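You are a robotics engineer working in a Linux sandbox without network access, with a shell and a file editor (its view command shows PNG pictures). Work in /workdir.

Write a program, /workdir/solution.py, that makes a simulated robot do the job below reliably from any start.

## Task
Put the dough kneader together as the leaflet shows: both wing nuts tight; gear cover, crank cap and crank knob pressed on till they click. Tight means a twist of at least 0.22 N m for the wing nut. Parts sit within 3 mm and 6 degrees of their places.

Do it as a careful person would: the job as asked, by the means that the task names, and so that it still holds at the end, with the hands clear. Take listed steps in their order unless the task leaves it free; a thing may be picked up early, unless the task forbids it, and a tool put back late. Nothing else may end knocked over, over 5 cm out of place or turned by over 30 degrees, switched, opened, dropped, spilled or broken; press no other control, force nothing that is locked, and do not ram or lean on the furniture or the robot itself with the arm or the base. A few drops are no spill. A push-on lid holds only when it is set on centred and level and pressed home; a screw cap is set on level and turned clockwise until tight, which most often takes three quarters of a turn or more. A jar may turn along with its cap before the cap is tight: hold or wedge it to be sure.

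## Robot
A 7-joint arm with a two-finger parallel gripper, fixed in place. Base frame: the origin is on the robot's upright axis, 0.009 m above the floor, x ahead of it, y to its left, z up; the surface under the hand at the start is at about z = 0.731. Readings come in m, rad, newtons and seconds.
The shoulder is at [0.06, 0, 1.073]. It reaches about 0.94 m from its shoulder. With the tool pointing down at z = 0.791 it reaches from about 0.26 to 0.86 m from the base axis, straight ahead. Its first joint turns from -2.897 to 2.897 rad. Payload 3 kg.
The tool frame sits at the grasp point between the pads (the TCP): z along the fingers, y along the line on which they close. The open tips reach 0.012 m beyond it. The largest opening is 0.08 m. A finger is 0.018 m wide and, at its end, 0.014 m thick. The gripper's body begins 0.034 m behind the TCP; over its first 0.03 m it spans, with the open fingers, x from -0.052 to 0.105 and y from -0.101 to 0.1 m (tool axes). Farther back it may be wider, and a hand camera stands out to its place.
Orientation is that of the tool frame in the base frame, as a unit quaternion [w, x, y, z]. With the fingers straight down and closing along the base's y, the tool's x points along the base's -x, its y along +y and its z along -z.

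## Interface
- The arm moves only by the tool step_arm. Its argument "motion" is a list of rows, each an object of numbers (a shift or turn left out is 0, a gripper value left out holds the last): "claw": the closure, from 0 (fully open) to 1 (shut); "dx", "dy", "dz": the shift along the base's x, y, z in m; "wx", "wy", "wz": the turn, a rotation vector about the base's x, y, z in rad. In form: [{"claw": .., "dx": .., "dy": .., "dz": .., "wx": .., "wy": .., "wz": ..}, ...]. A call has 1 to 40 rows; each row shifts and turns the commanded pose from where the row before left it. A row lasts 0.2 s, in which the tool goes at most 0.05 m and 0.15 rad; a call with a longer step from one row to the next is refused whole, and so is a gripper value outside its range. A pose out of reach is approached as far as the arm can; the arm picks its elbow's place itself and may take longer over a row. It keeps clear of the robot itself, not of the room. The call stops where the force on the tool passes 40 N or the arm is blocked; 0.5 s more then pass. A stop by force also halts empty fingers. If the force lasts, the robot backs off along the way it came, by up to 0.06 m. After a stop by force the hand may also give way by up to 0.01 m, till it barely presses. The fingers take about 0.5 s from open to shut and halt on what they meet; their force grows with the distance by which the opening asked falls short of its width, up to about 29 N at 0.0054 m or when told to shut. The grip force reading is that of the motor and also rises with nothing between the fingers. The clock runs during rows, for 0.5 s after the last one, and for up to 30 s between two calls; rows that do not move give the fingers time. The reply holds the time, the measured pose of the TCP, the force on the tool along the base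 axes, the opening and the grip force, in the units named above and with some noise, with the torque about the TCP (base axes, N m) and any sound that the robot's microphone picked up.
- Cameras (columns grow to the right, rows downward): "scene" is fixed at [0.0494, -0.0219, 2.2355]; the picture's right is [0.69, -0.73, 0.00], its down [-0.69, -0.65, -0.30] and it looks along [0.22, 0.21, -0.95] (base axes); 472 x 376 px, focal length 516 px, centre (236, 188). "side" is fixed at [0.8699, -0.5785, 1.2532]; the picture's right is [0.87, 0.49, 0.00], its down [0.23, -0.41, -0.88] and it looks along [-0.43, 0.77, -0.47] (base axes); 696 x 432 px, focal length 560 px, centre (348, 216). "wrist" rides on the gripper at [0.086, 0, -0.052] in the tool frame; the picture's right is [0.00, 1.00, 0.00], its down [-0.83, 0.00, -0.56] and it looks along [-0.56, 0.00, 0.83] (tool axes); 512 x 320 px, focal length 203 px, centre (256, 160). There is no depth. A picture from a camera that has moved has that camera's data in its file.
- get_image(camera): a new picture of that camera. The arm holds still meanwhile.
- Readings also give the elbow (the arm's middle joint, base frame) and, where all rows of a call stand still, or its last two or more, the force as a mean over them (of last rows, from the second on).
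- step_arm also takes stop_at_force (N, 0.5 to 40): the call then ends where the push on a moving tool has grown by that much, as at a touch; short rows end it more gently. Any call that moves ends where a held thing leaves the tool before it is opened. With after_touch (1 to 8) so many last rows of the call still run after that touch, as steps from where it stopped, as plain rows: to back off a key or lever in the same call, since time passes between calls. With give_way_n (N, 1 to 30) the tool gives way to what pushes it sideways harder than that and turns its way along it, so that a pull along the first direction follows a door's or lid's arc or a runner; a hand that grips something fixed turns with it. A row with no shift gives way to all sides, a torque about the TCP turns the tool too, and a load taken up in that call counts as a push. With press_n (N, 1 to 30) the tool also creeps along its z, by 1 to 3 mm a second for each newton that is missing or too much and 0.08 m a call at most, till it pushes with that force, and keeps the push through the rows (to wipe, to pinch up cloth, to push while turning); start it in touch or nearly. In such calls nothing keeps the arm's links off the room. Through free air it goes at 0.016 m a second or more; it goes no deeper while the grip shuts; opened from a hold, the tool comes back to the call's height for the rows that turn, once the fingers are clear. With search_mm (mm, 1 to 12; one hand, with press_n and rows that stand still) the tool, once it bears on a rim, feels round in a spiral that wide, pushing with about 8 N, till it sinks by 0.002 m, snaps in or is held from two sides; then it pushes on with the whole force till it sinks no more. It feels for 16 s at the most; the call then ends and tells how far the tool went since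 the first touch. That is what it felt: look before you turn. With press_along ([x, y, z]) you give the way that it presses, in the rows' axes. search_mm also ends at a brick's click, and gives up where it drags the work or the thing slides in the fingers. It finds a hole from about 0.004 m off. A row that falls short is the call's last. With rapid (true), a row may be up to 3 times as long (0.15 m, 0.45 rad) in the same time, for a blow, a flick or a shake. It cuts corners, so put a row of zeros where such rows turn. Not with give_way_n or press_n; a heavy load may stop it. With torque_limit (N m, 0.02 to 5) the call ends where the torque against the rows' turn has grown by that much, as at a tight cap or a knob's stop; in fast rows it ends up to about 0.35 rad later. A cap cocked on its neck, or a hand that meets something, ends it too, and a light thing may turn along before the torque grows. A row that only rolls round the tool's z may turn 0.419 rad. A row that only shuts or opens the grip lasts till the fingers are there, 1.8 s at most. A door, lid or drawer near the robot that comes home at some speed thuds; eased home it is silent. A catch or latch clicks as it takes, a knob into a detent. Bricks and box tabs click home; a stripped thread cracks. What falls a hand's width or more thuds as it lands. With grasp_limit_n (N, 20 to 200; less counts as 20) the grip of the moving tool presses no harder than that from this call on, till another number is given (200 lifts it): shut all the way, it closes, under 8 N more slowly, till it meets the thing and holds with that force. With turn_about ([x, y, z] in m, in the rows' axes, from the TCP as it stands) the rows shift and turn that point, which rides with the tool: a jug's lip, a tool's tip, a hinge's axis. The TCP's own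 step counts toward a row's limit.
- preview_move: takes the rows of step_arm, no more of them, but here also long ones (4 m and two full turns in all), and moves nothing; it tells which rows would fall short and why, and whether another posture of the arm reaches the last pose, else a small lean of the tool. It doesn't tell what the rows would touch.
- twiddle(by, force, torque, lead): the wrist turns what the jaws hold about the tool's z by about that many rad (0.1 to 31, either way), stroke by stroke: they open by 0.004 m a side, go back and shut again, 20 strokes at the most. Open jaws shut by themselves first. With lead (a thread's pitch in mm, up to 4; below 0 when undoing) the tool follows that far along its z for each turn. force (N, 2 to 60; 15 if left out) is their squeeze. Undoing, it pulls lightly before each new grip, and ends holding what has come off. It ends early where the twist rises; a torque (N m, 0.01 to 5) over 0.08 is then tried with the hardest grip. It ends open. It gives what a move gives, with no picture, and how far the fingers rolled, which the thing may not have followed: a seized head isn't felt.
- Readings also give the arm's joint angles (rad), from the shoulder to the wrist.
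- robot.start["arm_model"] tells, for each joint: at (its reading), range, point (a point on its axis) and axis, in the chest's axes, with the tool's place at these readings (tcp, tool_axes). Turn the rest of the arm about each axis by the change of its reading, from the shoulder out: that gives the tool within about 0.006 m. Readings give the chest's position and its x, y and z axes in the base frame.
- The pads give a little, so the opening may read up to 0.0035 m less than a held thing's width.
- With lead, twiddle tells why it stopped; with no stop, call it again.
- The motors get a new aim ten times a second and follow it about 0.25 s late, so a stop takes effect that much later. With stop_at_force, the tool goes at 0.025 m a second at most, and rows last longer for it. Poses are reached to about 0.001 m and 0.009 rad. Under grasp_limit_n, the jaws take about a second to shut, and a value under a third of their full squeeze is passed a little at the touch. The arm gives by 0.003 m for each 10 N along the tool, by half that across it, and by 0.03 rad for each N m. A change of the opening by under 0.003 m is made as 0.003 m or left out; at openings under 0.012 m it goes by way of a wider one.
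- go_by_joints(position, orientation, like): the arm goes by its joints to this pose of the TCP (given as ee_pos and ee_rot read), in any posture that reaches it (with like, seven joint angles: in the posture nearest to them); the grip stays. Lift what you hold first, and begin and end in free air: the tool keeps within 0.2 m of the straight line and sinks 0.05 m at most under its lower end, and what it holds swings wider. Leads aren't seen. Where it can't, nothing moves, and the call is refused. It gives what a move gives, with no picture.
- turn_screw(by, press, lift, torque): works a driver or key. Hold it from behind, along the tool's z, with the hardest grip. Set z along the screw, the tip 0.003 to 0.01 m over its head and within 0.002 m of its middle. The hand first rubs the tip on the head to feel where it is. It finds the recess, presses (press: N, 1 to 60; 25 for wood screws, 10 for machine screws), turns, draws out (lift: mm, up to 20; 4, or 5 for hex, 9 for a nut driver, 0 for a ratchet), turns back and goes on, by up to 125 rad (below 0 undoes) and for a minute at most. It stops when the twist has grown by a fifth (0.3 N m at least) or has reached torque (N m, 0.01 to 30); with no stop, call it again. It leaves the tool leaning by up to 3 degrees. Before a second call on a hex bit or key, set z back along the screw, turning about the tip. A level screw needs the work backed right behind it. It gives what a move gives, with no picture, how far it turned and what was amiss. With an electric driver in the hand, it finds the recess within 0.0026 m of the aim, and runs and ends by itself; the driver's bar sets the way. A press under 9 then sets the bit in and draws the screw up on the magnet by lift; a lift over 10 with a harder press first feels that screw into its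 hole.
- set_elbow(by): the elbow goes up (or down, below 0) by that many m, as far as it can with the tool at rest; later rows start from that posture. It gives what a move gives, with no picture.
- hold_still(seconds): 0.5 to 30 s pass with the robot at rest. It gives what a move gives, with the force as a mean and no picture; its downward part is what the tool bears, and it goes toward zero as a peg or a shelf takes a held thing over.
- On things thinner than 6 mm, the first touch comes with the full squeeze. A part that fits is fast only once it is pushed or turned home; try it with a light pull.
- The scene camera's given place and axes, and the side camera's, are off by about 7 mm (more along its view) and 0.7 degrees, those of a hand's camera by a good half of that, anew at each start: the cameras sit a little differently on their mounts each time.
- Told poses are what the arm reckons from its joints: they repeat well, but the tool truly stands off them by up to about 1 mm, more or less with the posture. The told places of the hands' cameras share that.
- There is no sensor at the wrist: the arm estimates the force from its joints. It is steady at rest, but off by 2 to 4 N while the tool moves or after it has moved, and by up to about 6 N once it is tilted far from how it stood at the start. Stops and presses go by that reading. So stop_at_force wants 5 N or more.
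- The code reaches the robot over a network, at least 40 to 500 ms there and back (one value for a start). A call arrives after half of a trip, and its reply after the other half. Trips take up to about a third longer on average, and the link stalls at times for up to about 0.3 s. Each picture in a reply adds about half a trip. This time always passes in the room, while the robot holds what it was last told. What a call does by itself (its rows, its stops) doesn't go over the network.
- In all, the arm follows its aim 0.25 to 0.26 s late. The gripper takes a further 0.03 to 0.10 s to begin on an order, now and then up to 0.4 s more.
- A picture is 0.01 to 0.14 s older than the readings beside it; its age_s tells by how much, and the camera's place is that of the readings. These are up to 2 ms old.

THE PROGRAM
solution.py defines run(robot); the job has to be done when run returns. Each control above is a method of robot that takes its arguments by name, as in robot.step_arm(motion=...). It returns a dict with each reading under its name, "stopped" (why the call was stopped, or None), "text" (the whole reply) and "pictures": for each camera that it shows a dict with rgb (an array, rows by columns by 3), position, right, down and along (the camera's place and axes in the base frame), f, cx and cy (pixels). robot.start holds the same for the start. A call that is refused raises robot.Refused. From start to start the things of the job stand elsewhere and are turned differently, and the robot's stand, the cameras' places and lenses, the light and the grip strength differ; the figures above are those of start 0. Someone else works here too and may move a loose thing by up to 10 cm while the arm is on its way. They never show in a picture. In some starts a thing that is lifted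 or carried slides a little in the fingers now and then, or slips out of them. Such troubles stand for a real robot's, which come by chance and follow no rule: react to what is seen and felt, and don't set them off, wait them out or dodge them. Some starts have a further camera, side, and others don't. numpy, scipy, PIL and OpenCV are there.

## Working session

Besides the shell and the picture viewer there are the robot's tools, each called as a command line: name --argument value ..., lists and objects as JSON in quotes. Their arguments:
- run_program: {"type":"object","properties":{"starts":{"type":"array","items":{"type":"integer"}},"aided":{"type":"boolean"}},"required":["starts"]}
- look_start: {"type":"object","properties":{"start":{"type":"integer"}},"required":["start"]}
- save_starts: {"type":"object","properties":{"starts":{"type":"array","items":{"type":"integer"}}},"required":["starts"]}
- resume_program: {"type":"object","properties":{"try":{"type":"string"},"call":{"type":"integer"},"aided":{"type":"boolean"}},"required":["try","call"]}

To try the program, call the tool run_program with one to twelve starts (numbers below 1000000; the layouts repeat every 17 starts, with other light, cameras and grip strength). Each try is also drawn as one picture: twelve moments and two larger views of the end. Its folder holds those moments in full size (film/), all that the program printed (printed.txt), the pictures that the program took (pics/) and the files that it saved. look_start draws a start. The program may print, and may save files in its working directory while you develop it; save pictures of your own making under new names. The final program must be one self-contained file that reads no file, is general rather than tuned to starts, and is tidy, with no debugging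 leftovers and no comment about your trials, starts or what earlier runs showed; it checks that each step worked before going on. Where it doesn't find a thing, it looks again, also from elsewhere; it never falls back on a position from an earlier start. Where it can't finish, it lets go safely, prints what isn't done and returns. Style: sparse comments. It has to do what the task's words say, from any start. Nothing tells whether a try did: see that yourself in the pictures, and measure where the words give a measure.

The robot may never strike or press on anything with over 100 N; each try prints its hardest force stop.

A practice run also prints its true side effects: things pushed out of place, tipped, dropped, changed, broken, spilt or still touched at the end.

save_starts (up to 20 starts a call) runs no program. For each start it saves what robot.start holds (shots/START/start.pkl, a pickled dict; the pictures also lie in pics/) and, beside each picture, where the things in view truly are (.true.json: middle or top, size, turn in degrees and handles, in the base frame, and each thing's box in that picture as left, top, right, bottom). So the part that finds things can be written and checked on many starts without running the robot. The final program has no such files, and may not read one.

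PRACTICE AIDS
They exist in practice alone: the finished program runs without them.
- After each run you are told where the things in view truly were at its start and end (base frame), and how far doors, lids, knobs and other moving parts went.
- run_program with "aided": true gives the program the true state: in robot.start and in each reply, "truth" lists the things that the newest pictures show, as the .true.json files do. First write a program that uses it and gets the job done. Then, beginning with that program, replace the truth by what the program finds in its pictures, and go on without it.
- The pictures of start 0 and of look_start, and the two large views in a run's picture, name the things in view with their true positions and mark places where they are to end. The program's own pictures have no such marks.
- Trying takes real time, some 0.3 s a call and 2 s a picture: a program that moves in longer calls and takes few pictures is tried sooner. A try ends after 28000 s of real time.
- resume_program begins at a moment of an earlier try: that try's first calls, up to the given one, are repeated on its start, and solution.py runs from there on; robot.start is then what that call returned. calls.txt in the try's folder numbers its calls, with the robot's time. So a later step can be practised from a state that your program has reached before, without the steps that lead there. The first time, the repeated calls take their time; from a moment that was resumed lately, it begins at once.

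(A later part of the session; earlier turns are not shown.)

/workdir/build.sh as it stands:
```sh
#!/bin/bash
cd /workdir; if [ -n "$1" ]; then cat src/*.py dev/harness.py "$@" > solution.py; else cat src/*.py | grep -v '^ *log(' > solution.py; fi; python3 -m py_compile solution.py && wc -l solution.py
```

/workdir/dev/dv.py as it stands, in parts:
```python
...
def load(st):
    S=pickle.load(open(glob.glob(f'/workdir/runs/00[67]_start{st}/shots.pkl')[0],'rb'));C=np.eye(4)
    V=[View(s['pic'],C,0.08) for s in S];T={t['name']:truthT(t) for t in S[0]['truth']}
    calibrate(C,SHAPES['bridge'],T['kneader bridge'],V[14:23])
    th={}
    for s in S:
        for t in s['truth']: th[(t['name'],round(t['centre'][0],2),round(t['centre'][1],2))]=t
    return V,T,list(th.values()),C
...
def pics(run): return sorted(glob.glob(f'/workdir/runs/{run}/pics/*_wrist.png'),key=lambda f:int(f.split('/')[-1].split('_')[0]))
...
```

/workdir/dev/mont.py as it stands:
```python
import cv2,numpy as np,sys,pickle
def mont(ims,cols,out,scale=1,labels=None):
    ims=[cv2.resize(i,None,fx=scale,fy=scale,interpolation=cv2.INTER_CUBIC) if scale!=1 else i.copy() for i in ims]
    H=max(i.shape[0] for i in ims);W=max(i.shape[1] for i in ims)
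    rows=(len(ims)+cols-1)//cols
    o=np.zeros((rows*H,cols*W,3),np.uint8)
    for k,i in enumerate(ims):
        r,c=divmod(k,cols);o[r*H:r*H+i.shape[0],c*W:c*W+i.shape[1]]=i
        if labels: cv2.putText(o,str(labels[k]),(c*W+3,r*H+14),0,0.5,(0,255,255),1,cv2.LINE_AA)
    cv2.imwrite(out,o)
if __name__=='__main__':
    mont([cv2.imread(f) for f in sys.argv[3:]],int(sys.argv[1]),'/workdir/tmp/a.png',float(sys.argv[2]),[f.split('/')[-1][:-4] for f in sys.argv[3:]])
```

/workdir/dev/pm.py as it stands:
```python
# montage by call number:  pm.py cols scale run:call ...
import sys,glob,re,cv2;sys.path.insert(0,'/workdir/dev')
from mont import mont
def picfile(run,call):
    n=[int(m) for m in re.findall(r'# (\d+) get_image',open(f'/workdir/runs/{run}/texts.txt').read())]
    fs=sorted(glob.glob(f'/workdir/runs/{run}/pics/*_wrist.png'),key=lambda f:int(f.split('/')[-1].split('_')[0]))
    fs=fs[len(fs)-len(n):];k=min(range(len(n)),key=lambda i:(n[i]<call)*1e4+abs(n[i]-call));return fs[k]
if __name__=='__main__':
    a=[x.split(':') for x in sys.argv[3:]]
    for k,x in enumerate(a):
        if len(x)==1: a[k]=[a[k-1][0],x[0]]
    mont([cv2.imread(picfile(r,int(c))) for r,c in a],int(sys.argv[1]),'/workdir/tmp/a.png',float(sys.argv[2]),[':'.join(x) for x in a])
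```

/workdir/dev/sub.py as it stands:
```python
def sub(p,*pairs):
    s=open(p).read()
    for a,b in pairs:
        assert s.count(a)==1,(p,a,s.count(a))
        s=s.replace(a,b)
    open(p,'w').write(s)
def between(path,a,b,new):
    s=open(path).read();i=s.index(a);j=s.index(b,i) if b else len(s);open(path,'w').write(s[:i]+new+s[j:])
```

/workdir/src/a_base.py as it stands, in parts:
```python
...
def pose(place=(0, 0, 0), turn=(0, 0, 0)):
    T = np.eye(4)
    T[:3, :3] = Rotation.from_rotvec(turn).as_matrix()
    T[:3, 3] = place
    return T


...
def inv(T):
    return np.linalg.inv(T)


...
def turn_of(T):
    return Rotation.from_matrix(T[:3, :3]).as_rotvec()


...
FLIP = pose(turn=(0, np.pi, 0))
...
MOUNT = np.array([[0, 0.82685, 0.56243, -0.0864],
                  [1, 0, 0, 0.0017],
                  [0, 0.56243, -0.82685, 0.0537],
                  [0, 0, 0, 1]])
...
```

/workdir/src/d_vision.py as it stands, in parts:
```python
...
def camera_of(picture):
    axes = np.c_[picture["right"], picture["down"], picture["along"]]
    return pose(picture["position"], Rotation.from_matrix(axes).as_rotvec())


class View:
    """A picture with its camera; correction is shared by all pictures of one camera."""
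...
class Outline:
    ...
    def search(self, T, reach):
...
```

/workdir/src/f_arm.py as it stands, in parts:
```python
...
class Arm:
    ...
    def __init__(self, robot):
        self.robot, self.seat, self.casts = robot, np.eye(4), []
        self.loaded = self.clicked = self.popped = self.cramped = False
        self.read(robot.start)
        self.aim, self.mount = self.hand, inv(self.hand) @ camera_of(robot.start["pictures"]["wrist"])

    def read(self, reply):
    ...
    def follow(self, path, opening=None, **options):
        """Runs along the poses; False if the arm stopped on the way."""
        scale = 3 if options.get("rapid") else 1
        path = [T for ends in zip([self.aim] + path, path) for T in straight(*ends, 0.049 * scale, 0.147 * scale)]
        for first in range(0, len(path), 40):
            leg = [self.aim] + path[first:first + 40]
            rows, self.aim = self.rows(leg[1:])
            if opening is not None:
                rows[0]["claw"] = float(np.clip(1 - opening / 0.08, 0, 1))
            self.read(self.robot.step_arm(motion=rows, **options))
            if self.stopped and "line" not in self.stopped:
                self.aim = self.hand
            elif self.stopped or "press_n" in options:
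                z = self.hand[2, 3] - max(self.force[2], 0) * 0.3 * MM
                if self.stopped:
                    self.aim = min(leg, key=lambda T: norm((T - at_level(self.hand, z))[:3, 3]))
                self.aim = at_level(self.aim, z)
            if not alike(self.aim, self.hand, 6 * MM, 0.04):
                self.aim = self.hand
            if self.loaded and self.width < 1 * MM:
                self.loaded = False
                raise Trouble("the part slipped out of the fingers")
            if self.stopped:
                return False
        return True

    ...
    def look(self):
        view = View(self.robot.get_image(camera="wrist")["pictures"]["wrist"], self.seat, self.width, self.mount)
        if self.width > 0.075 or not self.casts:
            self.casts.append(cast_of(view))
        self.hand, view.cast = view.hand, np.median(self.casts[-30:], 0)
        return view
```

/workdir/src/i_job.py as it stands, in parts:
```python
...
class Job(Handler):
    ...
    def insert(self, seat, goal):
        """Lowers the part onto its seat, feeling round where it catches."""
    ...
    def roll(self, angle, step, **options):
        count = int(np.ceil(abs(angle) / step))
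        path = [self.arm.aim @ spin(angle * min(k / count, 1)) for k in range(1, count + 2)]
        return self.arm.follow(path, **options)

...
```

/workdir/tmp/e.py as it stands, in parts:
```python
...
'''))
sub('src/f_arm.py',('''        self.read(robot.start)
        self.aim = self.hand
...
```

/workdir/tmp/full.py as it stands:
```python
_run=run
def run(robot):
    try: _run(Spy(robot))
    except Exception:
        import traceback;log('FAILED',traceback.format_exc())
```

```bash
cd /workdir && cat src/h_handle.py
```

```text
# ---------------------------------------------------------------- taking and leaving things

class Grip:
    """A place to pinch (mm). The pads meet the part at z, with the grasp point further back;
    the tips have to stay above the height ledge."""

    def __init__(self, z, back, width, count=24, phase=0.0, x=0, r=0, y=0, slope=0.0, ledge=-99, cost=0):
        self.back, self.width, self.ledge, self.cost = back * MM, width * MM, ledge * MM, cost
        self.frames = [shift(x * MM) @ spin(phase + k * TURN / count) @ pose(vec(r, y, z) * MM, (slope, 0, 0))
                       for k in range(count)]
        if abs(slope) > 1:
            self.frames += [frame @ spin(np.pi) for frame in self.frames]


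GRIPS = dict(
    bowl=[Grip(81, 4, 4, y=-80, slope=0.17), Grip(81, 4, 4, y=80, slope=-0.17)],
    shaft=[Grip(114, 4, 10, 6, np.pi / 6), Grip(55, 7, 10, 6, np.pi / 6, cost=8), Grip(16, 6, 22, cost=12)],
    blade=[Grip(43, 6, 22), Grip(12, 6, 4, 3, r=26, cost=12), Grip(12, 6, 4, 3, np.pi, r=-26, cost=12)],
    sleeve=[Grip(94, 4, 20), Grip(55, 6, 20, cost=8), Grip(15, 6, 20, cost=12)],
    bridge=[Grip(4, 4, 58, 2), Grip(4, 8, 58, 2, cost=1)], washer=[Grip(0.8, 6.2, 16)],
    bush=[Grip(12.5, 8.5, 26), Grip(8, 6, 16, slope=np.pi / 2, cost=4)],
    nut=[Grip(6, 8, 16, 2), Grip(7.5, 7, 15, slope=np.pi / 2, cost=12)]
    + [Grip(14, 6, 35.5, 2, np.pi / 2 + skew, cost=1 + 12 * abs(skew)) for skew in (0, -0.33, 0.33)],
    gear=[Grip(14, 7.5, 22, ledge=8), Grip(5, 8, 48, cost=8)],
    pinion=[Grip(28, 5, 15), Grip(31, 8, 15, cost=1), Grip(43, 7, 10, 6, np.pi / 6, cost=3), Grip(53, 8, 7, cost=12),
            Grip(12, 6, 24, cost=8), Grip(28.5, 7, 57, slope=np.pi / 2, cost=8)],
    cover=[Grip(z, 6, 58, 2, x=x, cost=abs(x - 10) / 10 + (22 - z) / 5) for x in (-18, 10, 40) for z in (22, 8)]
    + [Grip(15.7, 3, 31.5, 2, x=10, y=-24 * side, slope=side * np.pi / 2, cost=3) for side in (-1, 1)],
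    dripper=[Grip(38, 8.5, 35), Grip(27, 6, 35, cost=4)], rod=[Grip(75, 8, 18), Grip(45, 8, 8, cost=8)],
    knob=[Grip(23, 4, 26), Grip(17, 6, 34, slope=np.pi / 2, cost=4)],
    crank=[Grip(7, 7.5, 22, 2), Grip(5, 8.5, 14, 2, x=36, cost=2), Grip(4, 5, 8, 2, x=36, slope=np.pi / 2, cost=3)],
    cap=[Grip(5.5, 8.5, 18), Grip(6, 7, 12, slope=np.pi / 2, cost=4)])
LEANS = np.radians((-45, -40, -35, -30, -22, -15, -8, 0, 8, 15, 22, 30, 35, 40, 45))
TILTS = Rotation.from_rotvec([(x, y, 0) for x in np.arange(-1, 1.01, 0.1) for y in np.arange(-1.25, 1.26, 0.05)
                              if np.hypot(x, y) < 1.26]).as_matrix()
FLATTEST = 0.3
MAKESHIFTS = [(-0.4, 0), (-0.2, 0), (0.2, 0), (0.4, 0), (0, -5 * MM), (0, 5 * MM)]
TIPPY = dict(shaft=12, sleeve=12, dripper=35, rod=35, washer=20, bridge=8)
BLOCKED = 100


def barred(strain):
    return strain if strain < BLOCKED else np.inf


class Grasp:
    """A hand at a thing, where the thing will then be in the hand, and how far up the pads it will reach."""

    def __init__(self, hand, hold, width, bite, cost):
        self.hand, self.hold, self.width, self.bite = hand, hold, width, bite
        self.cost = cost + 20 * ramp(bite, 4 * MM, -1 * MM)
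        self.opening = min(width + 0.014, 0.08)


def hands_at(grip, T):
    """Hands whose pads lie flat on the grip's faces, with a cost for leaning."""
    for at in (T @ frame for frame in grip.frames):
        upright = T[2, 2] > 0.9
        if abs(at[2, 1]) > 0.6:
            continue
        if not upright:
            at = at @ pose(turn=(0, np.arctan2(at[2, 0], at[2, 2]), 0))
        for lean in LEANS:
            cost = 6 * abs(lean) + bool(lean) if upright else 20 * at[2, 1] ** 2
            yield at @ pose(turn=(0, -lean, 0)), grip.cost + cost


def off_floor(hand, tips, floor):
    """The hand, moved so that its tips clear the floor, and how far it had to go up."""
    lack = max(floor - lowest(hand, tips), 0)
    if abs(hand[2, 0]) > 0.2:
        hand = hand @ shift(np.clip(lack / hand[2, 0], -5 * MM, 5 * MM))
    lack = max(floor - lowest(hand, tips), 0)
    return shift(z=lack) @ hand, lack


def bite_of(cloud, hand, width):
    x, y, z = apply(inv(hand), cloud).T
    touched = [(abs(x) < 9 * MM) & (abs(side * y - width / 2) < 2.5 * MM) for side in (-1, 1)]
    return 12 * MM + min(z[pad].max(initial=-1) for pad in touched)


def leaving_pose(thing, hold):
    """The best pose in which a hand can leave its load on the level z = 0, and how far from good it is."""
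    kind, hands = thing.kind, np.r_[TILTS, [hold[:3, :3].T]]
    hand_ups = hands[:, 2]
    ups = hand_ups @ hold[:3, :3]
    bottoms = (ups @ kind.shape.cloud.T).min(1)
    drops = np.zeros(len(hands))
    for boxes, gap in ((finger_boxes(0.04), 1 * MM), (BODY, 5 * MM)):
        low = (boxes * hand_ups[:, None, None]).min(2).sum(2).min(1)
        drops = np.maximum(drops, gap - low + hand_ups @ hold[:3, 3] + bottoms)
    rests = vec(*[norm(tilt_of(rest)) for rest in kind.rests[kind.name in ("dripper", "rod"):]])
    off = abs(np.arccos(ups[:, 2:].clip(-1, 1)) - rests) / np.where(rests, 0.7, min(kind.tipping, 0.7))
    costs = ((0.4 * off + 0.9 * off.clip(0, 1.1) ** 3 + (0.9 + 0.2 * thing.set_downs) * (rests - rests.min())).min(1)
             + (drops / 0.035) ** 2 + 0.2 * abs(hand_ups[:, 1]) + 9 * (hand_ups[:, 2] < FLATTEST))
    k = costs.argmin()
    T = pose(turn=Rotation.from_matrix(hands[k] @ hold[:3, :3]).as_rotvec())
    return pose((*-apply(T, kind.middle)[:2], drops[k] - bottoms[k])) @ T, costs[k]


class Handler(Bench):
    def strain(self, points, T, opening):
        """How awkward it is to bring the hand to T; BLOCKED or more if it can't be done."""
        if not in_reach(T) or T[2, 2] < FLATTEST:
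            return 10 * BLOCKED
        corners, above = apply(T, BODY_CORNERS), T @ shift(z=0.045)
        gap = (corners[:, 2] - self.ground.floor(corners)).min() - 1 * MM
        for hand in [T, T @ shift(z=0.02)] + [shift(z=z) @ above for z in (0, 0.04, 0.08)]:
            gap = min(gap, room(points, reachable(hand), hand_boxes(opening)))
            if gap < -1 * MM:
                return BLOCKED * (1 + ramp(gap, 0, -0.02))
        forearm, half = Forearm(T), opening / 2 + 0.015
        way_down = np.array([((-0.015, -half, 0), (0.015, half, 0.2))])
        gap = min(gap, forearm.room(points, self.table + 0.015) / 2 - 3 * MM,
                  room(points, standing(above[:3, 3], yaw_of(T)), way_down))
        kink = max(ramp(forearm.bend, 0.3, -0.05), ramp(abs(forearm.roll - 0.785), 2.55, 2.9))
        kink *= ramp(T[2, 2], 0.99, 0.92)
        return (BLOCKED * (ramp(gap, 3 * MM, -1 * MM) ** 3 + kink ** 2) + 3 * ramp(gap, 0.02, 0) ** 2
                + 12 * ramp(leeway(points, T, self.table), 0.02, -0.01) ** 2
                + (30 * ramp(norm(wrist_of(T) - SHOULDER), 0.27, 0.22) if self.arm.cramped else 0)
                + 0.1 * (roll_of(T) - 0.5) ** 2 + 2 * abs(radius(T[:3, 3]) - 0.5))

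    def grasps_of(self, thing, makeshifts):
        """A makeshift is a sideways tilt, which the thing follows as the fingers shut, and a step back."""
        kind, T, cloud = thing.kind, thing.T, thing.cloud
        if not kind.period:
            T = T @ spin(np.arctan2(T[2, 1], T[2, 0]))
        bottom = cloud[:, 2].min()
        propped = kind.name in ("washer", "bridge") and 12 * MM < bottom - self.table < 24 * MM
        for grip in GRIPS[kind.name]:
            tips = finger_boxes(grip.width + 0.014)
            under = np.vstack([box_corners(*box) for box in tips[::3]])
            least = max(bottom - propped * 8 * MM, T[2, 3] + grip.ledge if T[2, 2] > 0.9 else 0, self.table)
            for at, cost in hands_at(grip, T):
                if propped and kind.name == "washer":
                    cost += 20 * abs(at[:3, 1] @ self.base.T[:3, 1])
                for twist, step in makeshifts:
                    tipping = at @ pose(turn=(np.clip(twist, -0.016 / grip.width, 0.016 / grip.width), 0, 0)) @ inv(at)
                    hand = tipping @ at @ shift(step, 0, grip.back)
                    floor = max(least, self.ground.floor(apply(hand, under)).max()) + 1 * MM
                    hand, raised = off_floor(hand, tips, floor)
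                    square = inv(tipping) @ hand
                    if (raised < 0.0135 - grip.back and abs((inv(at) @ square)[0, 3]) < 8 * MM and in_reach(hand)
                            and room(cloud, square, hand_boxes(grip.width + 5 * MM)) > 0):
                        bite = bite_of(cloud, hand, grip.width) if raised else 0.01
                        if bite > -1.5 * MM:
                            yield Grasp(hand, inv(square) @ thing.T, grip.width, bite,
                                        cost + (2 * raised + abs(step)) / MM + 40 * abs(twist))

    def choose_grasp(self, thing, goals, points):
        """The best grasp, and whether it can take the thing straight to one of the goals."""
        others, name, best = self.obstacles(thing), thing.kind.name, ((None, False), 3 * BLOCKED)

        @functools.cache
        def taking(grasp):
            if room(points, grasp.hand, finger_boxes(grasp.width)) < -1 * MM:
                return np.inf
            return barred(self.strain(points, grasp.hand, grasp.opening))

        def effort(plan):
            grasp, direct = plan
            if taking(grasp) == np.inf:
                return np.inf
            if not direct:
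                return taking(grasp) + 20 * leaving_pose(thing, grasp.hold)[1]
            placing = cheapest(goals, lambda goal: self.strain(others, goal @ inv(grasp.hold), grasp.width + 0.008))
            return taking(grasp) + barred(placing[1])

        for makeshifts in ([(0, 0)], MAKESHIFTS):
            plans = []
            for grasp in self.grasps_of(thing, makeshifts):
                cost = grasp.cost + 8 * sum(alike(grasp.hand, T, 0.01, 0.3) for T in thing.misses) ** 2
                plans.append(((grasp, False), cost + 10 + TIPPY.get(name, 0)))
                if grasp.hold[2, 2] > FLATTEST and (name != "nut" or grasp.hold[2, 2] > 0.999 and grasp.width < 0.02):
                    plans.append(((grasp, True), cost + 50 * (1 - grasp.hold[2, 2]) - 3))
            best = min(best, cheapest(plans, effort), key=second)
            if best[1] < 35:
                break
        log('  grasp', thing.kind.name, '%.1f' % best[1], (g := best[0][0]) and '%s cost %.1f roll %.2f lean %.0f w %.0f' % (show(g.hold), g.cost, roll_of(g.hand), np.degrees(norm(tilt_of(g.hand))), g.width * 1000), best[0][1])
        return best[0]

    def in_place(self, thing, view):
        """False if one picture shows that the thing is not where it should be."""
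        kind = thing.kind
        T, edges = fit(kind.shape, thing.T, self.seeing([view], thing), (2, 2, 0.2, 0, 0, 1))
        log('  in place', thing.kind.name, show(inv(thing.T) @ T), '%.2f' % (edges / thing.kind.typical))
        doubt = (3.5 if kind.name == "bowl" else 2) * MM
        return not edges or edges > 0.55 * kind.typical and alike(T, thing.T, doubt, 0.1)

    def take(self, thing, grasp):
        arm = self.arm
        depth = apply(grasp.hold, thing.kind.shape.cloud)[:, 2].max()
        above = reachable(grasp.hand @ shift(z=min(depth, 0.03) + 0.027))
        thing.misses.append(grasp.hand)
        self.travel(above, grasp.opening)
        self.mind_forearm(self.obstacles(), grasp.hand)
        if norm(thing.middle - self.doubted) > 2 * MM and not self.in_place(thing, arm.look()):
            self.doubted, thing.misses = thing.middle, []
            raise Trouble(f"the {thing.kind.name} has moved")
        arm.settle(grasp.hand, tolerance=0.5 * MM)
        if not alike(arm.hand, grasp.hand, 3 * MM, 0.05):
            log('  blocked', show(inv(grasp.hand) @ arm.hand), extra(arm))
            tips = np.outer((1, -1), (0, grasp.opening / 2 + 7 * MM, 0)) - 12 * MM * UP
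            self.felt = np.r_[self.felt, apply(arm.hand, tips)]
            arm.line(above)
            raise Trouble("something is in the way of the fingers")
        if grasp.bite < 2 * MM:
            arm.press(5)
        elif arm.stopped:
            arm.line(shift(z=0.5 * MM) @ arm.hand)
        arm.jaws(0)
        log('  closed', '%.1f' % (grasp.bite * 1000), arm.width, arm.force, show(inv(grasp.hand) @ arm.hand))
        if arm.width < max(grasp.width - 6 * MM, 1 * MM) or arm.width > grasp.width + 3 * MM:
            arm.jaws(grasp.opening)
            arm.line(above)
            raise Trouble("the fingers missed the part")
        self.held, self.felt, arm.loaded = thing, self.felt[:0], True
        thing.fallen, thing.misses, thing.not_at = False, [], []
        self.hold = self.pinch = pose((inv(arm.hand) @ grasp.hand)[:3, 3] * (1, 0, 1)) @ grasp.hold
        arm.follow([reachable(shift(z=z * MM) @ arm.aim) for z in (2, 5, 9, 14, 20, 29, 41, 55, 55)])
        self.track()

    def track(self):
        """Sees how the load sits in the hand now."""
        kind, (view,) = self.held.kind, self.seeing([self.arm.look()], self.held)
        slack = (0.3, 0.5, 4, 0.7, 2, 6 if kind.period or kind.name == "bowl" else 0)
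        fine, coarse = (1.5, 1, 0.7, 0.7), (3, 2, 1, 0.7)
        starts = [(self.pinch, fine, 0.03), (self.pinch, np.geomspace(10, 0.7, 8), 0.02), (self.hold, fine, 0.01)]
        starts += [(shift(z=z * MM) @ self.hold, coarse, 0) for z in (-7, -3, 3)]
        tries = [(*fit(kind.shape, view.hand @ hold, [view], slack, sigmas, view.hand), bonus)
                 for hold, sigmas, bonus in starts]
        T, edges, _ = max(tries, key=lambda found: found[1] + found[2])
        log('   track', show(inv(view.hand) @ T @ inv(self.pinch)), np.array([t[1] for t in tries]), self.arm.width)
        if edges > 0.45 * kind.typical:
            self.hold = inv(view.hand) @ T
        return view

    def let_go(self):
        arm, thing = self.arm, self.held
        arm.ease()
        depth = apply(self.hold, thing.kind.shape.cloud)[:, 2].max()
        thing.T, self.held, arm.loaded = arm.hand @ self.hold, None, False
        arm.follow([arm.hand] * 3, min(arm.width + 0.01, 0.08))
        arm.withdraw(min(depth, 0.03) + 0.03)

    def grounded(self, thing):
        """The thing's pose, lowered onto the table."""
        return shift(z=self.ground.floor(thing.middle) - thing.cloud[:, 2].min()) @ thing.T

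    def free_spot(self, points):
        """A pose for the load on a bare part of the table, where it can be taken again."""
        kind, ground = self.held.kind, self.ground
        rest = leaving_pose(self.held, self.hold)[0]
        cloud, grip = apply(rest, kind.shape.cloud), GRIPS[kind.name][0]
        span = norm(cloud[:, :2]).max() + 0.03 * ramp(rest[2, 2], 1, 0.9) + cloud[:, 2].min()
        mess = maximum_filter(cv2.GaussianBlur(ground.mess, (0, 0), 1), int(2 * (0.7 * span + 0.025) / ground.CELL))
        spots, mess = ground.grid[::8, ::8].reshape(-1, 3), mess[::8, ::8].ravel()
        spots = np.c_[spots[:, :2], ground.floor(spots)]
        gaps = cKDTree(points[:, :2]).query(spots[:, :2])[0] - span
        costs = (10 * mess + 20 * ramp(gaps, 0.08, 0.01) ** 2 + 2 * norm(spots - self.arm.hand[:3, 3])
                 + 8 * ramp(ground.at(ground.inland, spots), 0.18, 0.05)
                 + 100 * ramp(abs(norm(spots[:, :2] - SHOULDER[:2]) - 0.55), 0.22, 0.4))

        def effort(T):
            leaving = self.strain(points, T @ inv(self.hold), self.arm.width + 0.01)
            if leaving >= BLOCKED:
                return 3 * leaving
            spot = apply(T, kind.middle)
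            spot[2] = ground.floor(spot)
            if rest[2, 2] < 0.7:
                hands = [leaning(spot + 0.02 * UP, np.arctan2(T[1, 2], T[0, 2]) + np.pi, 0.52)]
            else:
                hands = [standing(spot, yaw_of(T)) @ frame @ shift(z=grip.back)
                         for frame in grip.frames[::len(grip.frames) // 2]]
            return leaving + min(BLOCKED / 2, *(self.strain(points, hand, 0.08) for hand in hands))

        T, _ = cheapest([(standing(spots[k], yaw) @ rest, costs[k])
                         for k in np.argsort(costs)[:250] for yaw in np.arange(12) * TURN / 12], effort)
        log('  spot', show(inv(self.base.T) @ T), '%.1f' % _, 'hand lean %.0f' % np.degrees(norm(tilt_of(T @ inv(self.hold)))))
        return T

    def put_down(self, points):
        thing, hand = self.held, self.free_spot(points) @ inv(self.hold)
        self.travel(reachable(shift(z=0.03) @ hand))
        self.arm.line(shift(z=-1 * MM) @ hand, 2 * MM, stop_at_force=7)
        self.let_go()
        thing.T, thing.fallen = self.grounded(thing), thing.T[2, 2] < 0.99
        thing.set_downs += 1

    def ways_out(self, thing, points):
        """The best shifts of a thing towards open ground, with their costs."""
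        tree, cloud, floor, ways = cKDTree(points[:, :2]), thing.cloud, self.ground.floor, []
        for way in at_height(polygon(0.04, 16), 0):
            gaps = np.array([tree.query((cloud + part * way)[:, :2])[0] for part in (0.3, 0.6, 1)])
            cramped = (ramp(gaps.min(1), 0.1, 0) ** 3 + 3 * (gaps < 2.5 * MM).mean(1)).sum()
            around = thing.middle + way + at_height(polygon(thing.kind.size + 0.02, 12), 0)
            uphill = np.mean(floor(around) > max(floor(cloud).max(), cloud[:, 2].min() + 4 * MM))
            again = sum(norm((thing.middle + way - T[:3, 3])[:2]) < 0.02 for T in thing.misses)
            brink = ramp(self.ground.at(self.ground.inland, thing.middle + way), 0.04, 0)
            ways.append((way, 20 * cramped + 60 * uphill + 20 * again + 100 * brink ** 2
                         + 250 * ramp(abs(radius(thing.middle + way) - 0.52), 0.22, 0.42)))
        ways.sort(key=second)
        return [(way, cost - ways[0][1]) for way, cost in ways[:6]]

    def drag(self, thing):
        """Draws a thing that can't be taken out of its corner, with the shut fingers on its top."""
        self.felt = self.felt[:0]
        arm, points, top, hands = self.arm, self.obstacles(thing), thing.top, []
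        ways, rim = self.ways_out(thing, points), (min(thing.cloud, key=radius) - top) * (1, 1, 0)
        for share, yaw, lean, side in itertools.product((0, 0.25, 0.45), np.arange(24) * TURN / 24,
                                                        np.arange(-6, 9) / 7.5, np.arange(-2, 3) / 5):
            edge = leaning(top + share * rim, yaw_of(self.base.T) + yaw, lean) @ pose(turn=(side, 0, 0))
            hand = edge @ shift(np.sign(lean) * 9 * MM, np.sign(side) * 12 * MM, 12 * MM)
            again = sum(alike(hand, T, 0.01, 0.3) for T in thing.misses)
            hands.append((hand, 10 * abs(lean) + 30 * abs(side) + 20 * share + 8 * again))

        def best_way(hand):
            start = barred(self.strain(points, hand, 0))
            return cheapest([(way, cost + start) for way, cost in ways],
                            lambda way: max(barred(self.strain(points, pose(way) @ hand, 0)) - start, 0))

        hand, _ = cheapest(hands, lambda hand: best_way(hand)[1])
        if hand is None:
            raise Trouble(f"the {thing.kind.name} can't be reached")
        way = best_way(hand)[0]
        log('  drag', show(inv(self.base.T) @ hand), way @ self.base.T[:3, :3] * 1000, '%.1f' % _, 'roll %.2f' % roll_of(hand), Forearm(pose(way) @ hand).room(points, 0))
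        thing.misses.append(hand)
        self.travel(reachable(hand @ shift(z=0.045)), 0)
        over = shift(z=4 * MM) @ hand
        arm.follow(straight(arm.aim, over, 3 * MM) + straight(over, shift(z=-0.014) @ hand, 2 * MM), stop_at_force=7)
        arm.line(pose(way) @ arm.aim, 2 * MM, press_n=7, press_along=[0, 0, -1])
        arm.rise(6 * MM)
        arm.withdraw(0.045)
        thing.T, thing.leads, thing.fallen = pose(0.8 * way) @ thing.T, [(thing.T, 1)], True

    def seize(self, thing, goals):
        """Takes the thing or else drags it; True if it is then held so that it can go to one of the goals."""
        grasp, direct = self.choose_grasp(thing, goals, self.obstacles(thing))
        if grasp:
            self.take(thing, grasp)
        else:
            self.drag(thing)
        return direct

    def fetch(self, thing, goals):
        """Takes the thing for one of the goals, setting it down on the way if need be."""
        for _ in range(5):
            self.locate(thing)
            if self.seize(thing, goals):
                return
            if self.held:
                self.put_down(self.obstacles())
        raise Trouble(f"the {thing.kind.name} can't be taken as it lies")
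```

```bash
cd /workdir && cat src/i_job.py
```

```text
# ---------------------------------------------------------------- the job

class Seat:
    """Where a part goes on the base (mm). It meets its mate at the height entry above that, is pushed
    from the height snug on and let go at the height loose. rub: the circle and turn that work it in."""

    def __init__(self, name, x, z, entry, mate, snug=1.5, loose=0.0, push=8, rub=(1.2, 0.25), clicks=False):
        self.name, self.mate, self.push, self.rub, self.clicks = name, mate, push, rub, clicks
        self.place, self.entry, self.snug, self.loose = vec(x, 0, z) * MM, entry * MM, snug * MM, loose * MM
        self.toll = 0

    def near(self, other):
        return other is not None and abs(other.place[0] - self.place[0]) < 0.05

    def ways(self):
        """Where the hand can't follow it down, a part is let go just inside its entry."""
        short = copy.copy(self)
        short.loose = max(self.loose, self.entry / 2, self.entry - 0.025)
        short.snug, short.push, short.clicks, short.toll = short.loose + 2 * MM, 0, False, 10
        return [self] if self.loose or self.name in ("bowl", "bridge") else [self, short]


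STEPS = [
    Seat("bowl", 0, DECK, 5, "base", snug=2.6, rub=(2.5, 0)),
    Seat("shaft", 0, 30, 20, "bowl"),
    Seat("blade", 0, 34, 105.5, "shaft", snug=48, loose=46, push=0, rub=(1, 0.2)),
    *[Seat("sleeve", x, DECK, POST_TOP - DECK, "base") for x in (-POST_X, POST_X)],
    Seat("bridge", 0, 125, POST_TOP - 125, "base", push=12, rub=(1.2, 0.008)),
    *[Seat("washer", x, BRIDGE_TOP, 9.6, "base", snug=8.2, loose=5.5, push=0) for x in (-POST_X, POST_X)],
    *[Seat("nut", x, 134.6, 8, "base", snug=9, loose=7.5, push=5) for x in (-POST_X, POST_X)],
    Seat("bush", 0, 125, 35, "shaft", snug=6.5, push=30),
    Seat("gear", 0, 141, 19, "shaft", rub=(0.8, 0.2)),
    Seat("pinion", PIN_X, BRIDGE_TOP, 21.5, "gear", rub=(0.6, 0.3)),
    Seat("cover", 0, BRIDGE_TOP, 19, "pinion", snug=4, push=30, rub=(1, 0.03), clicks=True),
    Seat("dripper", DRIPPER_X, 117.5, 15.5, "bridge", snug=2.5),
    Seat("rod", ROD_X, 68.3, 64.7, "bridge"),
    Seat("crank", PIN_X, 170, 20, "pinion", snug=2.5, rub=(0.8, 0.15)),
    # These two share a step. The knob goes first, as pressing it would lever the cap off.
    Seat("knob", PIN_X + CRANK_ARM, 178, 20, "crank", snug=6, push=30, clicks=True),
    Seat("cap", PIN_X, 183.5, 7, "crank", snug=3.8, push=30, clicks=True),
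]


def spiral(k):
    return 0.45 * MM * np.sqrt(k) * heading(2.4 * k)


class Job(Handler):
    reviewed = None

    def nominal(self, seat):
        return self.base.T @ pose(seat.place)

    def goals(self, seat):
        """The poses in which the part sits right, and how far its mate's top stands off them."""
        bridge, mate = self.part("bridge"), self.part(seat.mate)
        T = self.nominal(seat)
        if bridge and mate is not self.base:
            T = at_level(standing(apply(bridge.T, seat.place * (1, 0, 0)), yaw_of(bridge.T)), T[2, 3])
        offset, period = np.zeros(3), KINDS[seat.name].period or TURN / 24
        if mate is not None:
            turned = yaw_of(inv(T) @ mate.T)
            if seat.mate == "shaft":
                offset = (apply(mate.T, 0.13 * UP) - T[:3, 3]) * (1, 1, 0)
            elif seat.name == "knob":
                T = mate.T @ shift(CRANK_ARM * MM, 0, 8 * MM)
            elif seat.name in ("shaft", "crank", "cap"):
                T[:2, 3] = apply(mate.T, UP * dict(bowl=25, pinion=50, crank=17)[seat.mate] * MM)[:2]
            if seat.name in ("blade", "gear", "crank"):
                T = T @ spin(wrap(turned, TURN / 6))
            elif seat.name == "pinion":
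                T = T @ spin(-2.2 * wrap(turned, mate.kind.period))
        period = np.pi if seat.name in HEXES else period
        return [T @ spin(angle) for angle in np.arange(0, TURN - 0.01, period)], offset

    def review(self, seat, *things):
        """Looks closely at a seat and corrects the poses of the base, the bridge and these things."""
        top = apply(self.nominal(seat), UP * SHAPES[seat.name].bounds[1, 2])
        views = self.circle(top)
        shape = self.base.kind.shape
        T, edges = fit(shape, self.base.T, self.seeing(views, self.base), (3, 3, 1, 0, 0, 2), (4, 2.5, 1.5, 1, 0.7))
        if edges < 0.75:
            widely = fit(shape, T, views, (20, 20, 1, 0, 0, 9), np.geomspace(16, 0.7, 10))
            T, edges = max((T, edges), widely, key=second)
        log('  review base', show(inv(self.base.T) @ T), '%.2f' % edges)
        if edges > 0.55:
            self.move(self.base, T)
        else:
            self.locate(self.base)
            views = self.circle(apply(self.nominal(seat), UP * SHAPES[seat.name].bounds[1, 2]))
        bridge = self.part("bridge")
        if bridge:
            bridge.T, _ = fit(bridge.kind.shape, bridge.T, self.seeing(views, bridge), (1, 1, 0, 0, 0, 0.5))
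            log('  review bridge', show(inv(self.base.T) @ bridge.T))
        for thing in dict.fromkeys(things):
            if thing not in (None, self.base) and (thing is not bridge or seat.name == "bridge"):
                kind = thing.kind
                self.seeing(views, thing)
                T, thing.merit = refine(kind, thing.T, views, 3)
                T = levelled(kind, T, views)
                if kind.name == seat.name or thing.merit > 0.6 and norm((T - thing.T)[:3, 3]) < 3 * MM:
                    thing.T = keyed(kind, T, views) if kind.name == "pinion" else T
                log('  review', kind.name, show(inv(self.base.T) @ thing.T), '%.2f' % thing.merit)
        self.reviewed = seat

    def handy(self, thing, points):
        goals = [(standing(self.base.T[:3, 3] + 0.2 * UP, yaw), 0) for yaw in (0, 2, 4)]
        grasp, direct = self.choose_grasp(thing, goals, points)
        return direct and grasp.hold[2, 2] > 0.98

    def gather(self):
        """Moves the parts that will be hard to take, or are not upright, while there is room for it."""
        order = [seat.name for seat in STEPS]
        to_come = [apply(self.nominal(seat), SHAPES[seat.name].cloud) for seat in STEPS]
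        for thing in (thing for thing in self.things if thing.kind.name not in ("base", "bowl", *TIPPY)):
            turn = order.index(thing.kind.name)
            earlier = [other for other in self.things if other.kind.name in order[:turn]]
            by_then = thinned(np.vstack([self.obstacles(thing, *earlier)] + to_come[:turn]))
            for _ in range(7):
                if thing.T is None or not thing.fallen and self.handy(thing, by_then):
                    break
                try:
                    if not self.held:
                        self.locate(thing)
                        if self.handy(thing, by_then):
                            break
                        self.seize(thing, [])
                    if self.held:
                        self.put_down(thinned(np.vstack([self.obstacles()] + to_come)))
                except Trouble as trouble:
                    self.recover(trouble)

    def height(self, goal):
        return (self.arm.hand @ self.hold)[2, 3] - goal[2, 3]

    def rub(self, circle, turn, rows=24):
        """Works the part about its place under a light push."""
        centre = self.arm.aim @ self.hold
        path = [pose(heading(0.9 * k) * circle * size) @ centre @ spin(turn * size * np.sin(0.4 * k)) @ inv(self.hold)
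                for k, size in enumerate(np.sqrt(abs(np.sin(np.arange(rows + 1) * np.pi / rows))))]
        self.arm.follow(path + path[-1:] * 2, press_n=5, press_along=[0, 0, -1])

    def hover(self, seat):
        """Brings the load over its seat; gives the way of seating it and the pose to aim for."""
        arm = self.arm
        for doubtful in (True, False):
            points = self.obstacles()
            ways = [((way, goal), way.toll - 2 * (seat.name == "nut") * roll_of(goal @ inv(self.hold))
                     + self.strain(points, shift(z=way.loose) @ goal @ inv(self.hold), arm.width + 0.01))
                    for way in seat.ways() for goal in self.goals(seat)[0]]
            way, goal = min(ways, key=second)[0]
            self.travel(shift(z=seat.entry + 0.025) @ goal @ inv(self.hold))
            if self.in_place(self.part("bridge") or self.base, self.track()) or not doubtful:
                return way, goal
            self.review(seat, self.part(seat.mate))

    def insert(self, seat, goal):
        """Lowers the part onto its seat, feeling round where it catches."""
        arm, offset = self.arm, self.goals(seat)[1]

        def aimed(height, miss=np.zeros(3)):
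            lead = offset * ramp(height, seat.entry - 0.022, seat.entry - 0.006)
            return pose(miss + lead) @ goal @ shift(z=height) @ inv(self.hold)

        tips = np.outer((1, -1), (POST_X * MM * (seat.name == "bridge"), 0, 0))
        arm.settle(aimed(seat.entry + 3 * MM), apply(self.hold, tips))
        self.track()
        arm.settle(aimed(seat.entry + 3 * MM), apply(self.hold, tips))
        log('  settled', show(inv(goal) @ arm.hand @ self.hold), offset * 1000)
        centre, misses, deepest = np.zeros(3), 0, seat.entry
        for _ in range(9):
            heights = [self.height(goal)]
            while heights[-1] > seat.loose - 2 * MM:
                heights.append(heights[-1] - (5 if seat.loose + 0.01 < heights[-1] < seat.entry - 0.018 else 2) * MM)
            miss = centre + spiral(misses)
            arm.follow([aimed(max(z, seat.loose - 2 * MM), miss) for z in heights + heights[-1:]], stop_at_force=7)
            log('  lower', _, show(inv(goal) @ arm.hand @ self.hold), arm.force, extra(arm)[:40])
            if self.height(goal) > seat.snug and misses % 2 == 0:
                self.rub(seat.rub[0] * MM * (1 + misses / 12), seat.rub[1])
                log('  rub', show(inv(goal) @ arm.hand @ self.hold), arm.force, extra(arm))
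            elif seat.push > 20 and 0 < self.height(goal) - seat.snug < 2.5 * MM:
                arm.press(18)
                log('  firm', show(inv(goal) @ arm.hand @ self.hold), arm.force, extra(arm))
            if self.height(goal) < seat.snug or misses % 2 == 1:
                self.track()
            if self.height(goal) < seat.snug or arm.clicked:
                return
            misses += 1
            if self.height(goal) < deepest - 3 * MM:
                centre, misses, deepest = miss, 0, self.height(goal)
            lifted = self.height(goal) + 2 * MM
            arm.follow([aimed(lifted, miss)] * 2 + [aimed(lifted, centre + spiral(misses))] * 2)
        arm.line(aimed(seat.entry + 0.02), 5 * MM)
        raise Trouble(f"the {seat.name} does not go in")

    def push_home(self, seat, goal):
        arm = self.arm
        if seat.name == "bridge":
            self.rub(seat.rub[0] * MM, seat.rub[1])
        elif seat.name in ("gear", "crank"):
            askew = wrap(yaw_of(inv(self.base.T) @ arm.hand @ self.hold), np.pi)
            arm.line(arm.aim @ self.hold @ spin(-askew) @ inv(self.hold), torque_limit=0.5)
        for force in (12, 18, 24, 30) if seat.push > 20 else [seat.push]:
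            if force and not arm.clicked and (seat.clicks or force < 13 or self.height(goal) > 0.5 * MM):
                arm.press(force)
                log('  press', force, show(inv(goal) @ arm.hand @ self.hold), arm.force, extra(arm))

    def thumb(self, thing, opening=0.0):
        """Presses on the top of a part with the fingertips; True if it clicks."""
        arm, points = self.arm, self.obstacles(thing)
        place = vec(*apply(thing.T, UP * thing.kind.shape.bounds[1, 2])[:2], thing.top[2] + 17 * MM)
        hand = min((standing(place, yaw_of(self.base.T) + k * TURN / 4) for k in range(4)),
                   key=lambda T: self.strain(points, T, opening))
        self.travel(shift(z=0.025) @ hand, opening)
        arm.clicked = False
        arm.settle(hand)
        arm.rise(-0.01, 2 * MM, stop_at_force=7)
        for force in (16, 24, 30, 30):
            if not arm.clicked:
                arm.press(force, 10)
                log('  thumb', force, show(inv(hand) @ arm.hand), arm.force, extra(arm))
        arm.ease()
        arm.withdraw(0.04)
        return arm.clicked

    def align_crank(self):
        """Pressing turns the crank a little; the fingers close in on its knob to bring it back in line."""
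        arm, knob, seat = self.arm, self.part("knob"), STEPS[-2]
        for _ in range(3):
            self.review(seat, knob)
            place = apply(self.nominal(seat), UP * 27 * MM)
            if abs(apply(inv(self.base.T), knob.middle)[1]) < 1.2 * MM:
                return
            hand = min((standing(place, yaw_of(self.base.T) + yaw) for yaw in (0, np.pi)),
                       key=lambda T: self.strain(self.obstacles(), T, 0.06))
            self.travel(shift(z=0.03) @ hand, 0.06)
            arm.settle(hand)
            for opening in (44, 39, 34, 30.5, 26.5, 50):
                arm.jaws(opening * MM)
            arm.withdraw(0.04)

    def reseat(self):
        """After a pop, presses the clipped parts till one of them clicks."""
        for _ in range(3):
            if self.arm.popped:
                self.arm.popped = False
                if not any(self.thumb(thing) for thing in map(self.part, ("cap", "cover", "knob")) if thing):
                    print("A pop was heard, but nothing clicked when pressed again.")

    def watch_nut(self, nut, seat):
        """The height of the nut above its seat."""
        bridge, view = self.part("bridge"), self.arm.look()
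        T, _ = fit(bridge.kind.shape, bridge.T, self.seeing([view], bridge), (1, 1, 0, 0, 0, 0.5))
        self.move(self.base, T @ inv(bridge.T) @ self.base.T)
        self.seeing([view], nut)
        nut.T, edges = max((fit(nut.kind.shape, shift(z=z * MM) @ nut.T @ spin(angle), [view], (0.2, 0.2, 2, 0, 0, 20))
                            for z in (0, -1) for angle in np.arange(10) * np.pi / 10), key=second)
        log('   nut', show(inv(self.nominal(seat)) @ nut.T), '%.2f' % edges)
        if edges < 0.3:
            raise Trouble("the nut came off its post")
        return nut.T[2, 3] - self.nominal(seat)[2, 3]

    def roll(self, angle, step, **options):
        count = int(np.ceil(abs(angle) / step))
        path = [self.arm.aim @ spin(angle * min(k / count, 1)) for k in range(1, count + 2)]
        return self.arm.follow(path, **options)

    def tighten(self, seat):
        """Starts the held nut, spins it down by its wings and twists it tight."""
        arm, nut = self.arm, self.held
        self.roll(STROKE[1] + 0.1 - roll_of(arm.aim), 0.14, press_n=5)
        nut.T, nut.fitted = at_level(self.nominal(seat), (arm.hand @ self.hold)[2, 3]), True
        self.held, arm.loaded = None, False
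        for _ in range(30):
            arm.follow([arm.hand] * 2, 0.05)
            self.roll(2.2 - roll_of(arm.aim), 0.4, rapid=True)
            gap = self.watch_nut(nut, seat)
            roll = STROKE[0] - (STROKE[0] - roll_of(nut.T) + 0.2) % np.pi
            hand = standing(nut.T[:3, 3] + 15 * MM * UP, bearing(nut.T[:3, 3]) + roll)
            arm.follow(swing(arm.aim, hand, 0.005, 0.4) + [hand] * 2, rapid=True)
            arm.trust(0.6)
            angle = max(STROKE[1] - roll, -np.pi - 0.4)
            if gap > 1.2 * MM:
                arm.follow([hand] * 2, 0.019)
                self.roll(angle, 0.4, rapid=True, torque_limit=0.45)
            else:
                arm.follow([hand] * 4, 0)
                if not self.roll(angle, 0.1, torque_limit=0.4):
                    self.roll(-0.12, 0.04)
                twist = arm.torque[2]
                log('   twist', arm.torque, arm.force, extra(arm))
                arm.jaws(0.05)
                log('   open', arm.torque)
                if twist - arm.torque[2] > 0.33:
                    nut.T = standing(nut.T[:3, 3], yaw_of(arm.hand) + 0.45)
                    return arm.rise(0.03)
        arm.rise(0.03)
        raise Lost("the nut does not get tight")

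    def recover(self, trouble):
        """Notes where a load was lost."""
        log('TROUBLE', trouble, extra(self.arm))
        if isinstance(trouble, Lost):
            raise trouble
        print(f"Setback: {trouble}.")
        thing = self.held
        if thing and not self.arm.loaded:
            thing.T, self.held = self.arm.hand @ self.hold, None
            thing.T, thing.merit, thing.fallen = self.grounded(thing), 0, True
            thing.leads = [(self.nominal(seat), 1) for seat in STEPS if seat.name == thing.kind.name
                           and norm((self.nominal(seat) - thing.T)[:2, 3]) < 0.015]
            self.arm.line(reachable(shift(z=0.04) @ self.arm.aim))
        self.reviewed = None

    def attempt(self, seat, thing, following):
        if not seat.near(self.reviewed):
            self.review(seat, self.part(seat.mate))
        if not self.held:
            self.fetch(thing, [(shift(z=way.loose) @ goal, way.toll)
                               for way in seat.ways() for goal in self.goals(seat)[0]])
        way, goal = self.hover(seat)
        self.arm.clicked = False
        self.insert(way, goal)
        self.push_home(way, goal)
        if seat.name == "nut":
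            self.tighten(seat)
        else:
            self.let_go()
            thing.leads, thing.T, thing.fitted = [(thing.T, 1)], goal, True
        if seat.clicks and not self.arm.clicked:
            self.thumb(thing)
        self.review(seat, thing, self.part(following.mate) if seat.near(following) else None)
        if seat.name == "bush" and (thing.T - goal)[2, 3] > 1.2 * MM:
            self.thumb(thing, 0.016)
            self.review(seat, thing, self.part(seat.mate))
        seen = self.sits_right(seat, thing)
        if not (self.arm.clicked if seat.clicks else seen or seat.name == "nut"):
            raise Trouble(f"the {seat.name} does not sit right")

    def sits_right(self, seat, thing):
        """The crank is judged at its hub, since its arm sags within the play of the pinion."""
        spot, cloud = thing.kind.middle, thing.kind.shape.cloud
        if seat.name == "crank":
            spot, cloud = np.zeros(3), cloud[norm(cloud) < 0.022]
        miss = apply(thing.T, spot) - apply(self.goals(seat)[0][0], spot)
        cant = norm(np.cross(tilt_of(inv(thing.T)), cloud - spot)).max()
        log('  PLACED', seat.name, miss * 1000, np.degrees(norm(tilt_of(thing.T))), thing.merit)
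        return thing.merit > 0.5 and max(norm(miss), cant) < 3 * MM

    def mount(self, seat, following=None):
        """A part that will not go in is set down now and then, for a fresh grip."""
        thing = self.part(seat.name, fitted=False)
        for setbacks in range(9):
            try:
                if self.held and setbacks in (3, 6):
                    self.put_down(self.obstacles())
                return self.attempt(seat, thing, following)
            except Trouble as trouble:
                thing.fallen, thing.fitted = thing.fallen or thing.fitted, False
                self.recover(trouble)
        raise Lost(f"the {seat.name} could not be fitted")

    def retire(self):
        """Sets down what is still held and takes the hand clear."""
        if self.held and self.arm.loaded:
            self.put_down(self.obstacles())
        self.arm.line(reachable(shift(z=0.06) @ self.arm.aim))


def run(robot):
    job, to_do = Job(robot), list(STEPS)
    try:
        job.survey()
        log(save_state(job, 'survey'))
        job.gather()
        while to_do:
            log('STEP', len(STEPS) - len(to_do), to_do[0].name, save_state(job, len(STEPS) - len(to_do) - 1))
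            job.mount(*to_do[:2])
            job.reseat()
            to_do.pop(0)
        log('STEP 19 align', save_state(job, 18))
        job.align_crank()
        job.reseat()
    except (Trouble, robot.Refused) as trouble:
        print(f"Stopped: {trouble}.")
        log('FAILED\n', trouble)
    with contextlib.suppress(Trouble, robot.Refused):
        job.retire()
    print("Not fitted: " + ", ".join(seat.name for seat in to_do) if to_do else "The kneader is put together.")
    log('' if to_do else 'ALL DONE')
```

```bash
cd /workdir && cat > tmp/mnt2.py <<'E'
exec(open('/workdir/dev/dv.py').read())
import ast
for run in sys.argv[1:]:
    fs=[f for f in pics(run) if not f.endswith('/000_wrist.png')]
    k=0;offs=[];hand=None
    for blk in open(f'/workdir/runs/{run}/texts.txt').read().split('# ')[1:]:
        if 'get_image' in blk.split('\n')[0]:
            if hand is not None and k<len(fs):
                j=json.load(open(fs[k][:-4]+'.json'));offs.append((inv(hand)@camera_of(j)-MOUNT)[:3,3]*1000)
            k+=1
        elif 'ee_pos' in blk:
            p=ast.literal_eval(re.search(r'ee_pos: (\[.*?\])',blk)[1]);q=ast.literal_eval(re.search(r'ee_rot: (\[.*?\])',blk)[1])
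            hand=pose(p, Rotation.from_quat(np.roll(q, -1)).as_rotvec()) @ FLIP
    offs=np.array(offs)
    print(run,len(offs),*[np.median(offs[:n],0) for n in (4,18,60,1000)],'sd',offs[:18].std(0))
E
python3 tmp/mnt2.py 043_start116 050_start116 060_start155 060_start151 $(ls runs | grep ^058)
```

```text
Traceback (most recent call last):
  File "/workdir/tmp/mnt2.py", line 6, in <module>
    for blk in open(f'/workdir/runs/{run}/texts.txt').read().split('# ')[1:]:
               ~~~~^^^^^^^^^^^^^^^^^^^^^^^^^^^^^^^^^^
FileNotFoundError: [Errno 2] No such file or directory: '/workdir/runs/043_start116/texts.txt'
```

```bash
cd /workdir && python3 tmp/mnt2.py $(ls runs/*start116/texts.txt runs/060*/texts.txt runs/05[5-8]*/texts.txt 2>/dev/null| cut -d/ -f2)
```

```text
044_start116 205 [-1.15  0.01 -0.66] [-1.15  0.03 -0.83] [-1.17  0.   -0.81] [-1.19  0.   -0.82] sd [0.12 0.22 0.18]
050_start116 31 [74.7  26.53 -0.7 ] [128.47   8.96  -1.21] [129.19  -0.69  -1.04] [129.19  -0.69  -1.04] sd [97.19 96.58 33.42]
051_start116 323 [-1.2   0.04 -0.59] [-1.22 -0.01 -0.78] [-1.23 -0.   -0.84] [-1.22  0.02 -0.8 ] sd [0.2  0.19 0.17]
055_start143 0 nan nan nan nan sd nan
056_start140 388 [ 0.1   0.04 -0.09] [ 0.04  0.03 -0.03] [0.03 0.02 0.01] [0.01 0.02 0.02] sd [0.15 0.17 0.1 ]
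056_start143 296 [ 0.06  0.07 -0.03] [ 0.01  0.01 -0.17] [-0.    0.03 -0.05] [ 0.01  0.01 -0.04] sd [0.16 0.26 0.17]
056_start24 304 [ 0.02  0.08 -0.04] [-0.05  0.05 -0.  ] [-0.    0.04  0.01] [-0.01  0.02  0.01] sd [0.16 0.19 0.2 ]
056_start58 328 [ 0.03 -0.09 -0.05] [-0.01  0.07  0.05] [-0.01  0.04  0.02] [0.01 0.02 0.02] sd [0.19 0.19 0.17]
057_start58 1 [-0.07 -0.08 -0.63] [-0.07 -0.08 -0.63] [-0.07 -0.08 -0.63] [-0.07 -0.08 -0.63] sd [0. 0. 0.]
058_start58 76 [31.89 71.56  0.09] [59.94 -0.75  0.04] [100.56   0.33   0.12] [100.56   0.11   0.14] sd [112.26 157.13  63.46]
060_start151 307 [-0.07  0.1   0.09] [0.   0.1  0.05] [-0.    0.02  0.02] [-0.    0.04  0.03] sd [0.13 0.15 0.15]
060_start155 295 [ 3.61  0.06 -5.39] [ 3.66  0.01 -5.32] [ 3.66  0.03 -5.29] [ 3.64  0.05 -5.29] sd [0.13 0.13 0.19]
numpy/_core/fromnumeric.py:3860: RuntimeWarning: Mean of empty slice.
  return _methods._mean(a, axis=axis, dtype=dtype,
numpy/_core/_methods.py:144: RuntimeWarning: invalid value encountered in scalar divide
  ret = ret.dtype.type(ret / rcount)
numpy/_core/_methods.py:222: RuntimeWarning: Degrees of freedom <= 0 for slice
  ret = _var(a, axis=axis, dtype=dtype, out=out, ddof=ddof,
numpy/_core/_methods.py:180: RuntimeWarning: invalid value encountered in divide
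  arrmean = um.true_divide(arrmean, div, out=arrmean,
numpy/_core/_methods.py:214: RuntimeWarning: invalid value encountered in scalar divide
  ret = ret.dtype.type(ret / rcount)
```

```bash
cd /workdir && python3 - <<'E'
import sys;sys.path.insert(0,'dev')
from sub import sub
sub('src/f_arm.py',
('''        self.robot, self.seat, self.casts = robot, np.eye(4), []
''','''        self.robot, self.seat, self.casts, self.mounts = robot, np.eye(4), [], []
'''),
('''        self.aim, self.mount = self.hand, inv(self.hand) @ camera_of(robot.start["pictures"]["wrist"])
''','''        self.aim = self.hand
'''),
('''        view = View(self.robot.get_image(camera="wrist")["pictures"]["wrist"], self.seat, self.width, self.mount)
''','''        picture = self.robot.get_image(camera="wrist")["pictures"]["wrist"]
        offset = inv(self.hand) @ camera_of(picture) @ inv(MOUNT)
        self.mounts.append((offset[:3, 3], turn_of(offset)))
        view = View(picture, self.seat, self.width, pose(*np.median(self.mounts, 0)) @ MOUNT)
'''))
E
sed -n 155,185p src/d_vision.py; ./build.sh; python3 dev/lint.py
```

```text
            for line in lines:
                J, _, gap, weight = line.pull(T, sigma)
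                J, weight = J @ carry, weight * 0.2 / sigma ** 2
                H, g = H + (J.T * weight) @ J / 1.5, g + J.T @ (weight * gap)
            step = np.linalg.solve(H, g)
            T = T @ pivot @ pose(step[:3], step[3:]) @ inv(pivot)
    return T, match(lines, T)


def calibrate(correction, shape, T, views):
    """Fits the camera's seat, in place, to a level thing and the pads of the open fingers; gives the thing's pose."""
    for sigma in (8, 5, 3, 2.5, 2, 1.5, 1, 0.7, 0.7):
        prior = sigma ** 2 * np.r_[1, 1, 1, 1e9, 1e9, 1, np.full(3, 2e5), np.full(3, 1e5)]
        pads = {Outline(PADS, view.hand, view.with_fingers()): view.hand for view in views if sigma <= 2}
        lines = outlines(shape, T, views) + list(pads)
        for line in lines:
            line.search(pads.get(line, T), 2.5 * sigma)
        for _ in range(5):
            H, g = np.diag(prior), -prior * np.r_[np.zeros(6), correction[:3, 3], turn_of(correction)]
            for line in lines:
                own, seat, gap, weight = line.pull(pads.get(line, T), sigma)
                J = np.c_[own * (line not in pads), seat]
                H, g = H + (J.T * weight) @ J, g + J.T @ (weight * gap)
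            steps = 1.5 * np.linalg.solve(H, g).reshape(2, 2, 3)
            T, correction[:] = T @ pose(*steps[0]), correction @ pose(*steps[1])
    return standing(T[:3, 3], yaw_of(T))
2109 solution.py
unused def run
unused in _between {'self'}
never read {'_'}
undefined set()
```

```bash
cd /workdir && mkdir -p bak/src_062 && cp src/*.py bak/src_062/ && ./build.sh tmp/full.py && df -h /workdir | tail -1
```

```text
2187 solution.py
/dev/vda        252G   16G   66G  20% /
```

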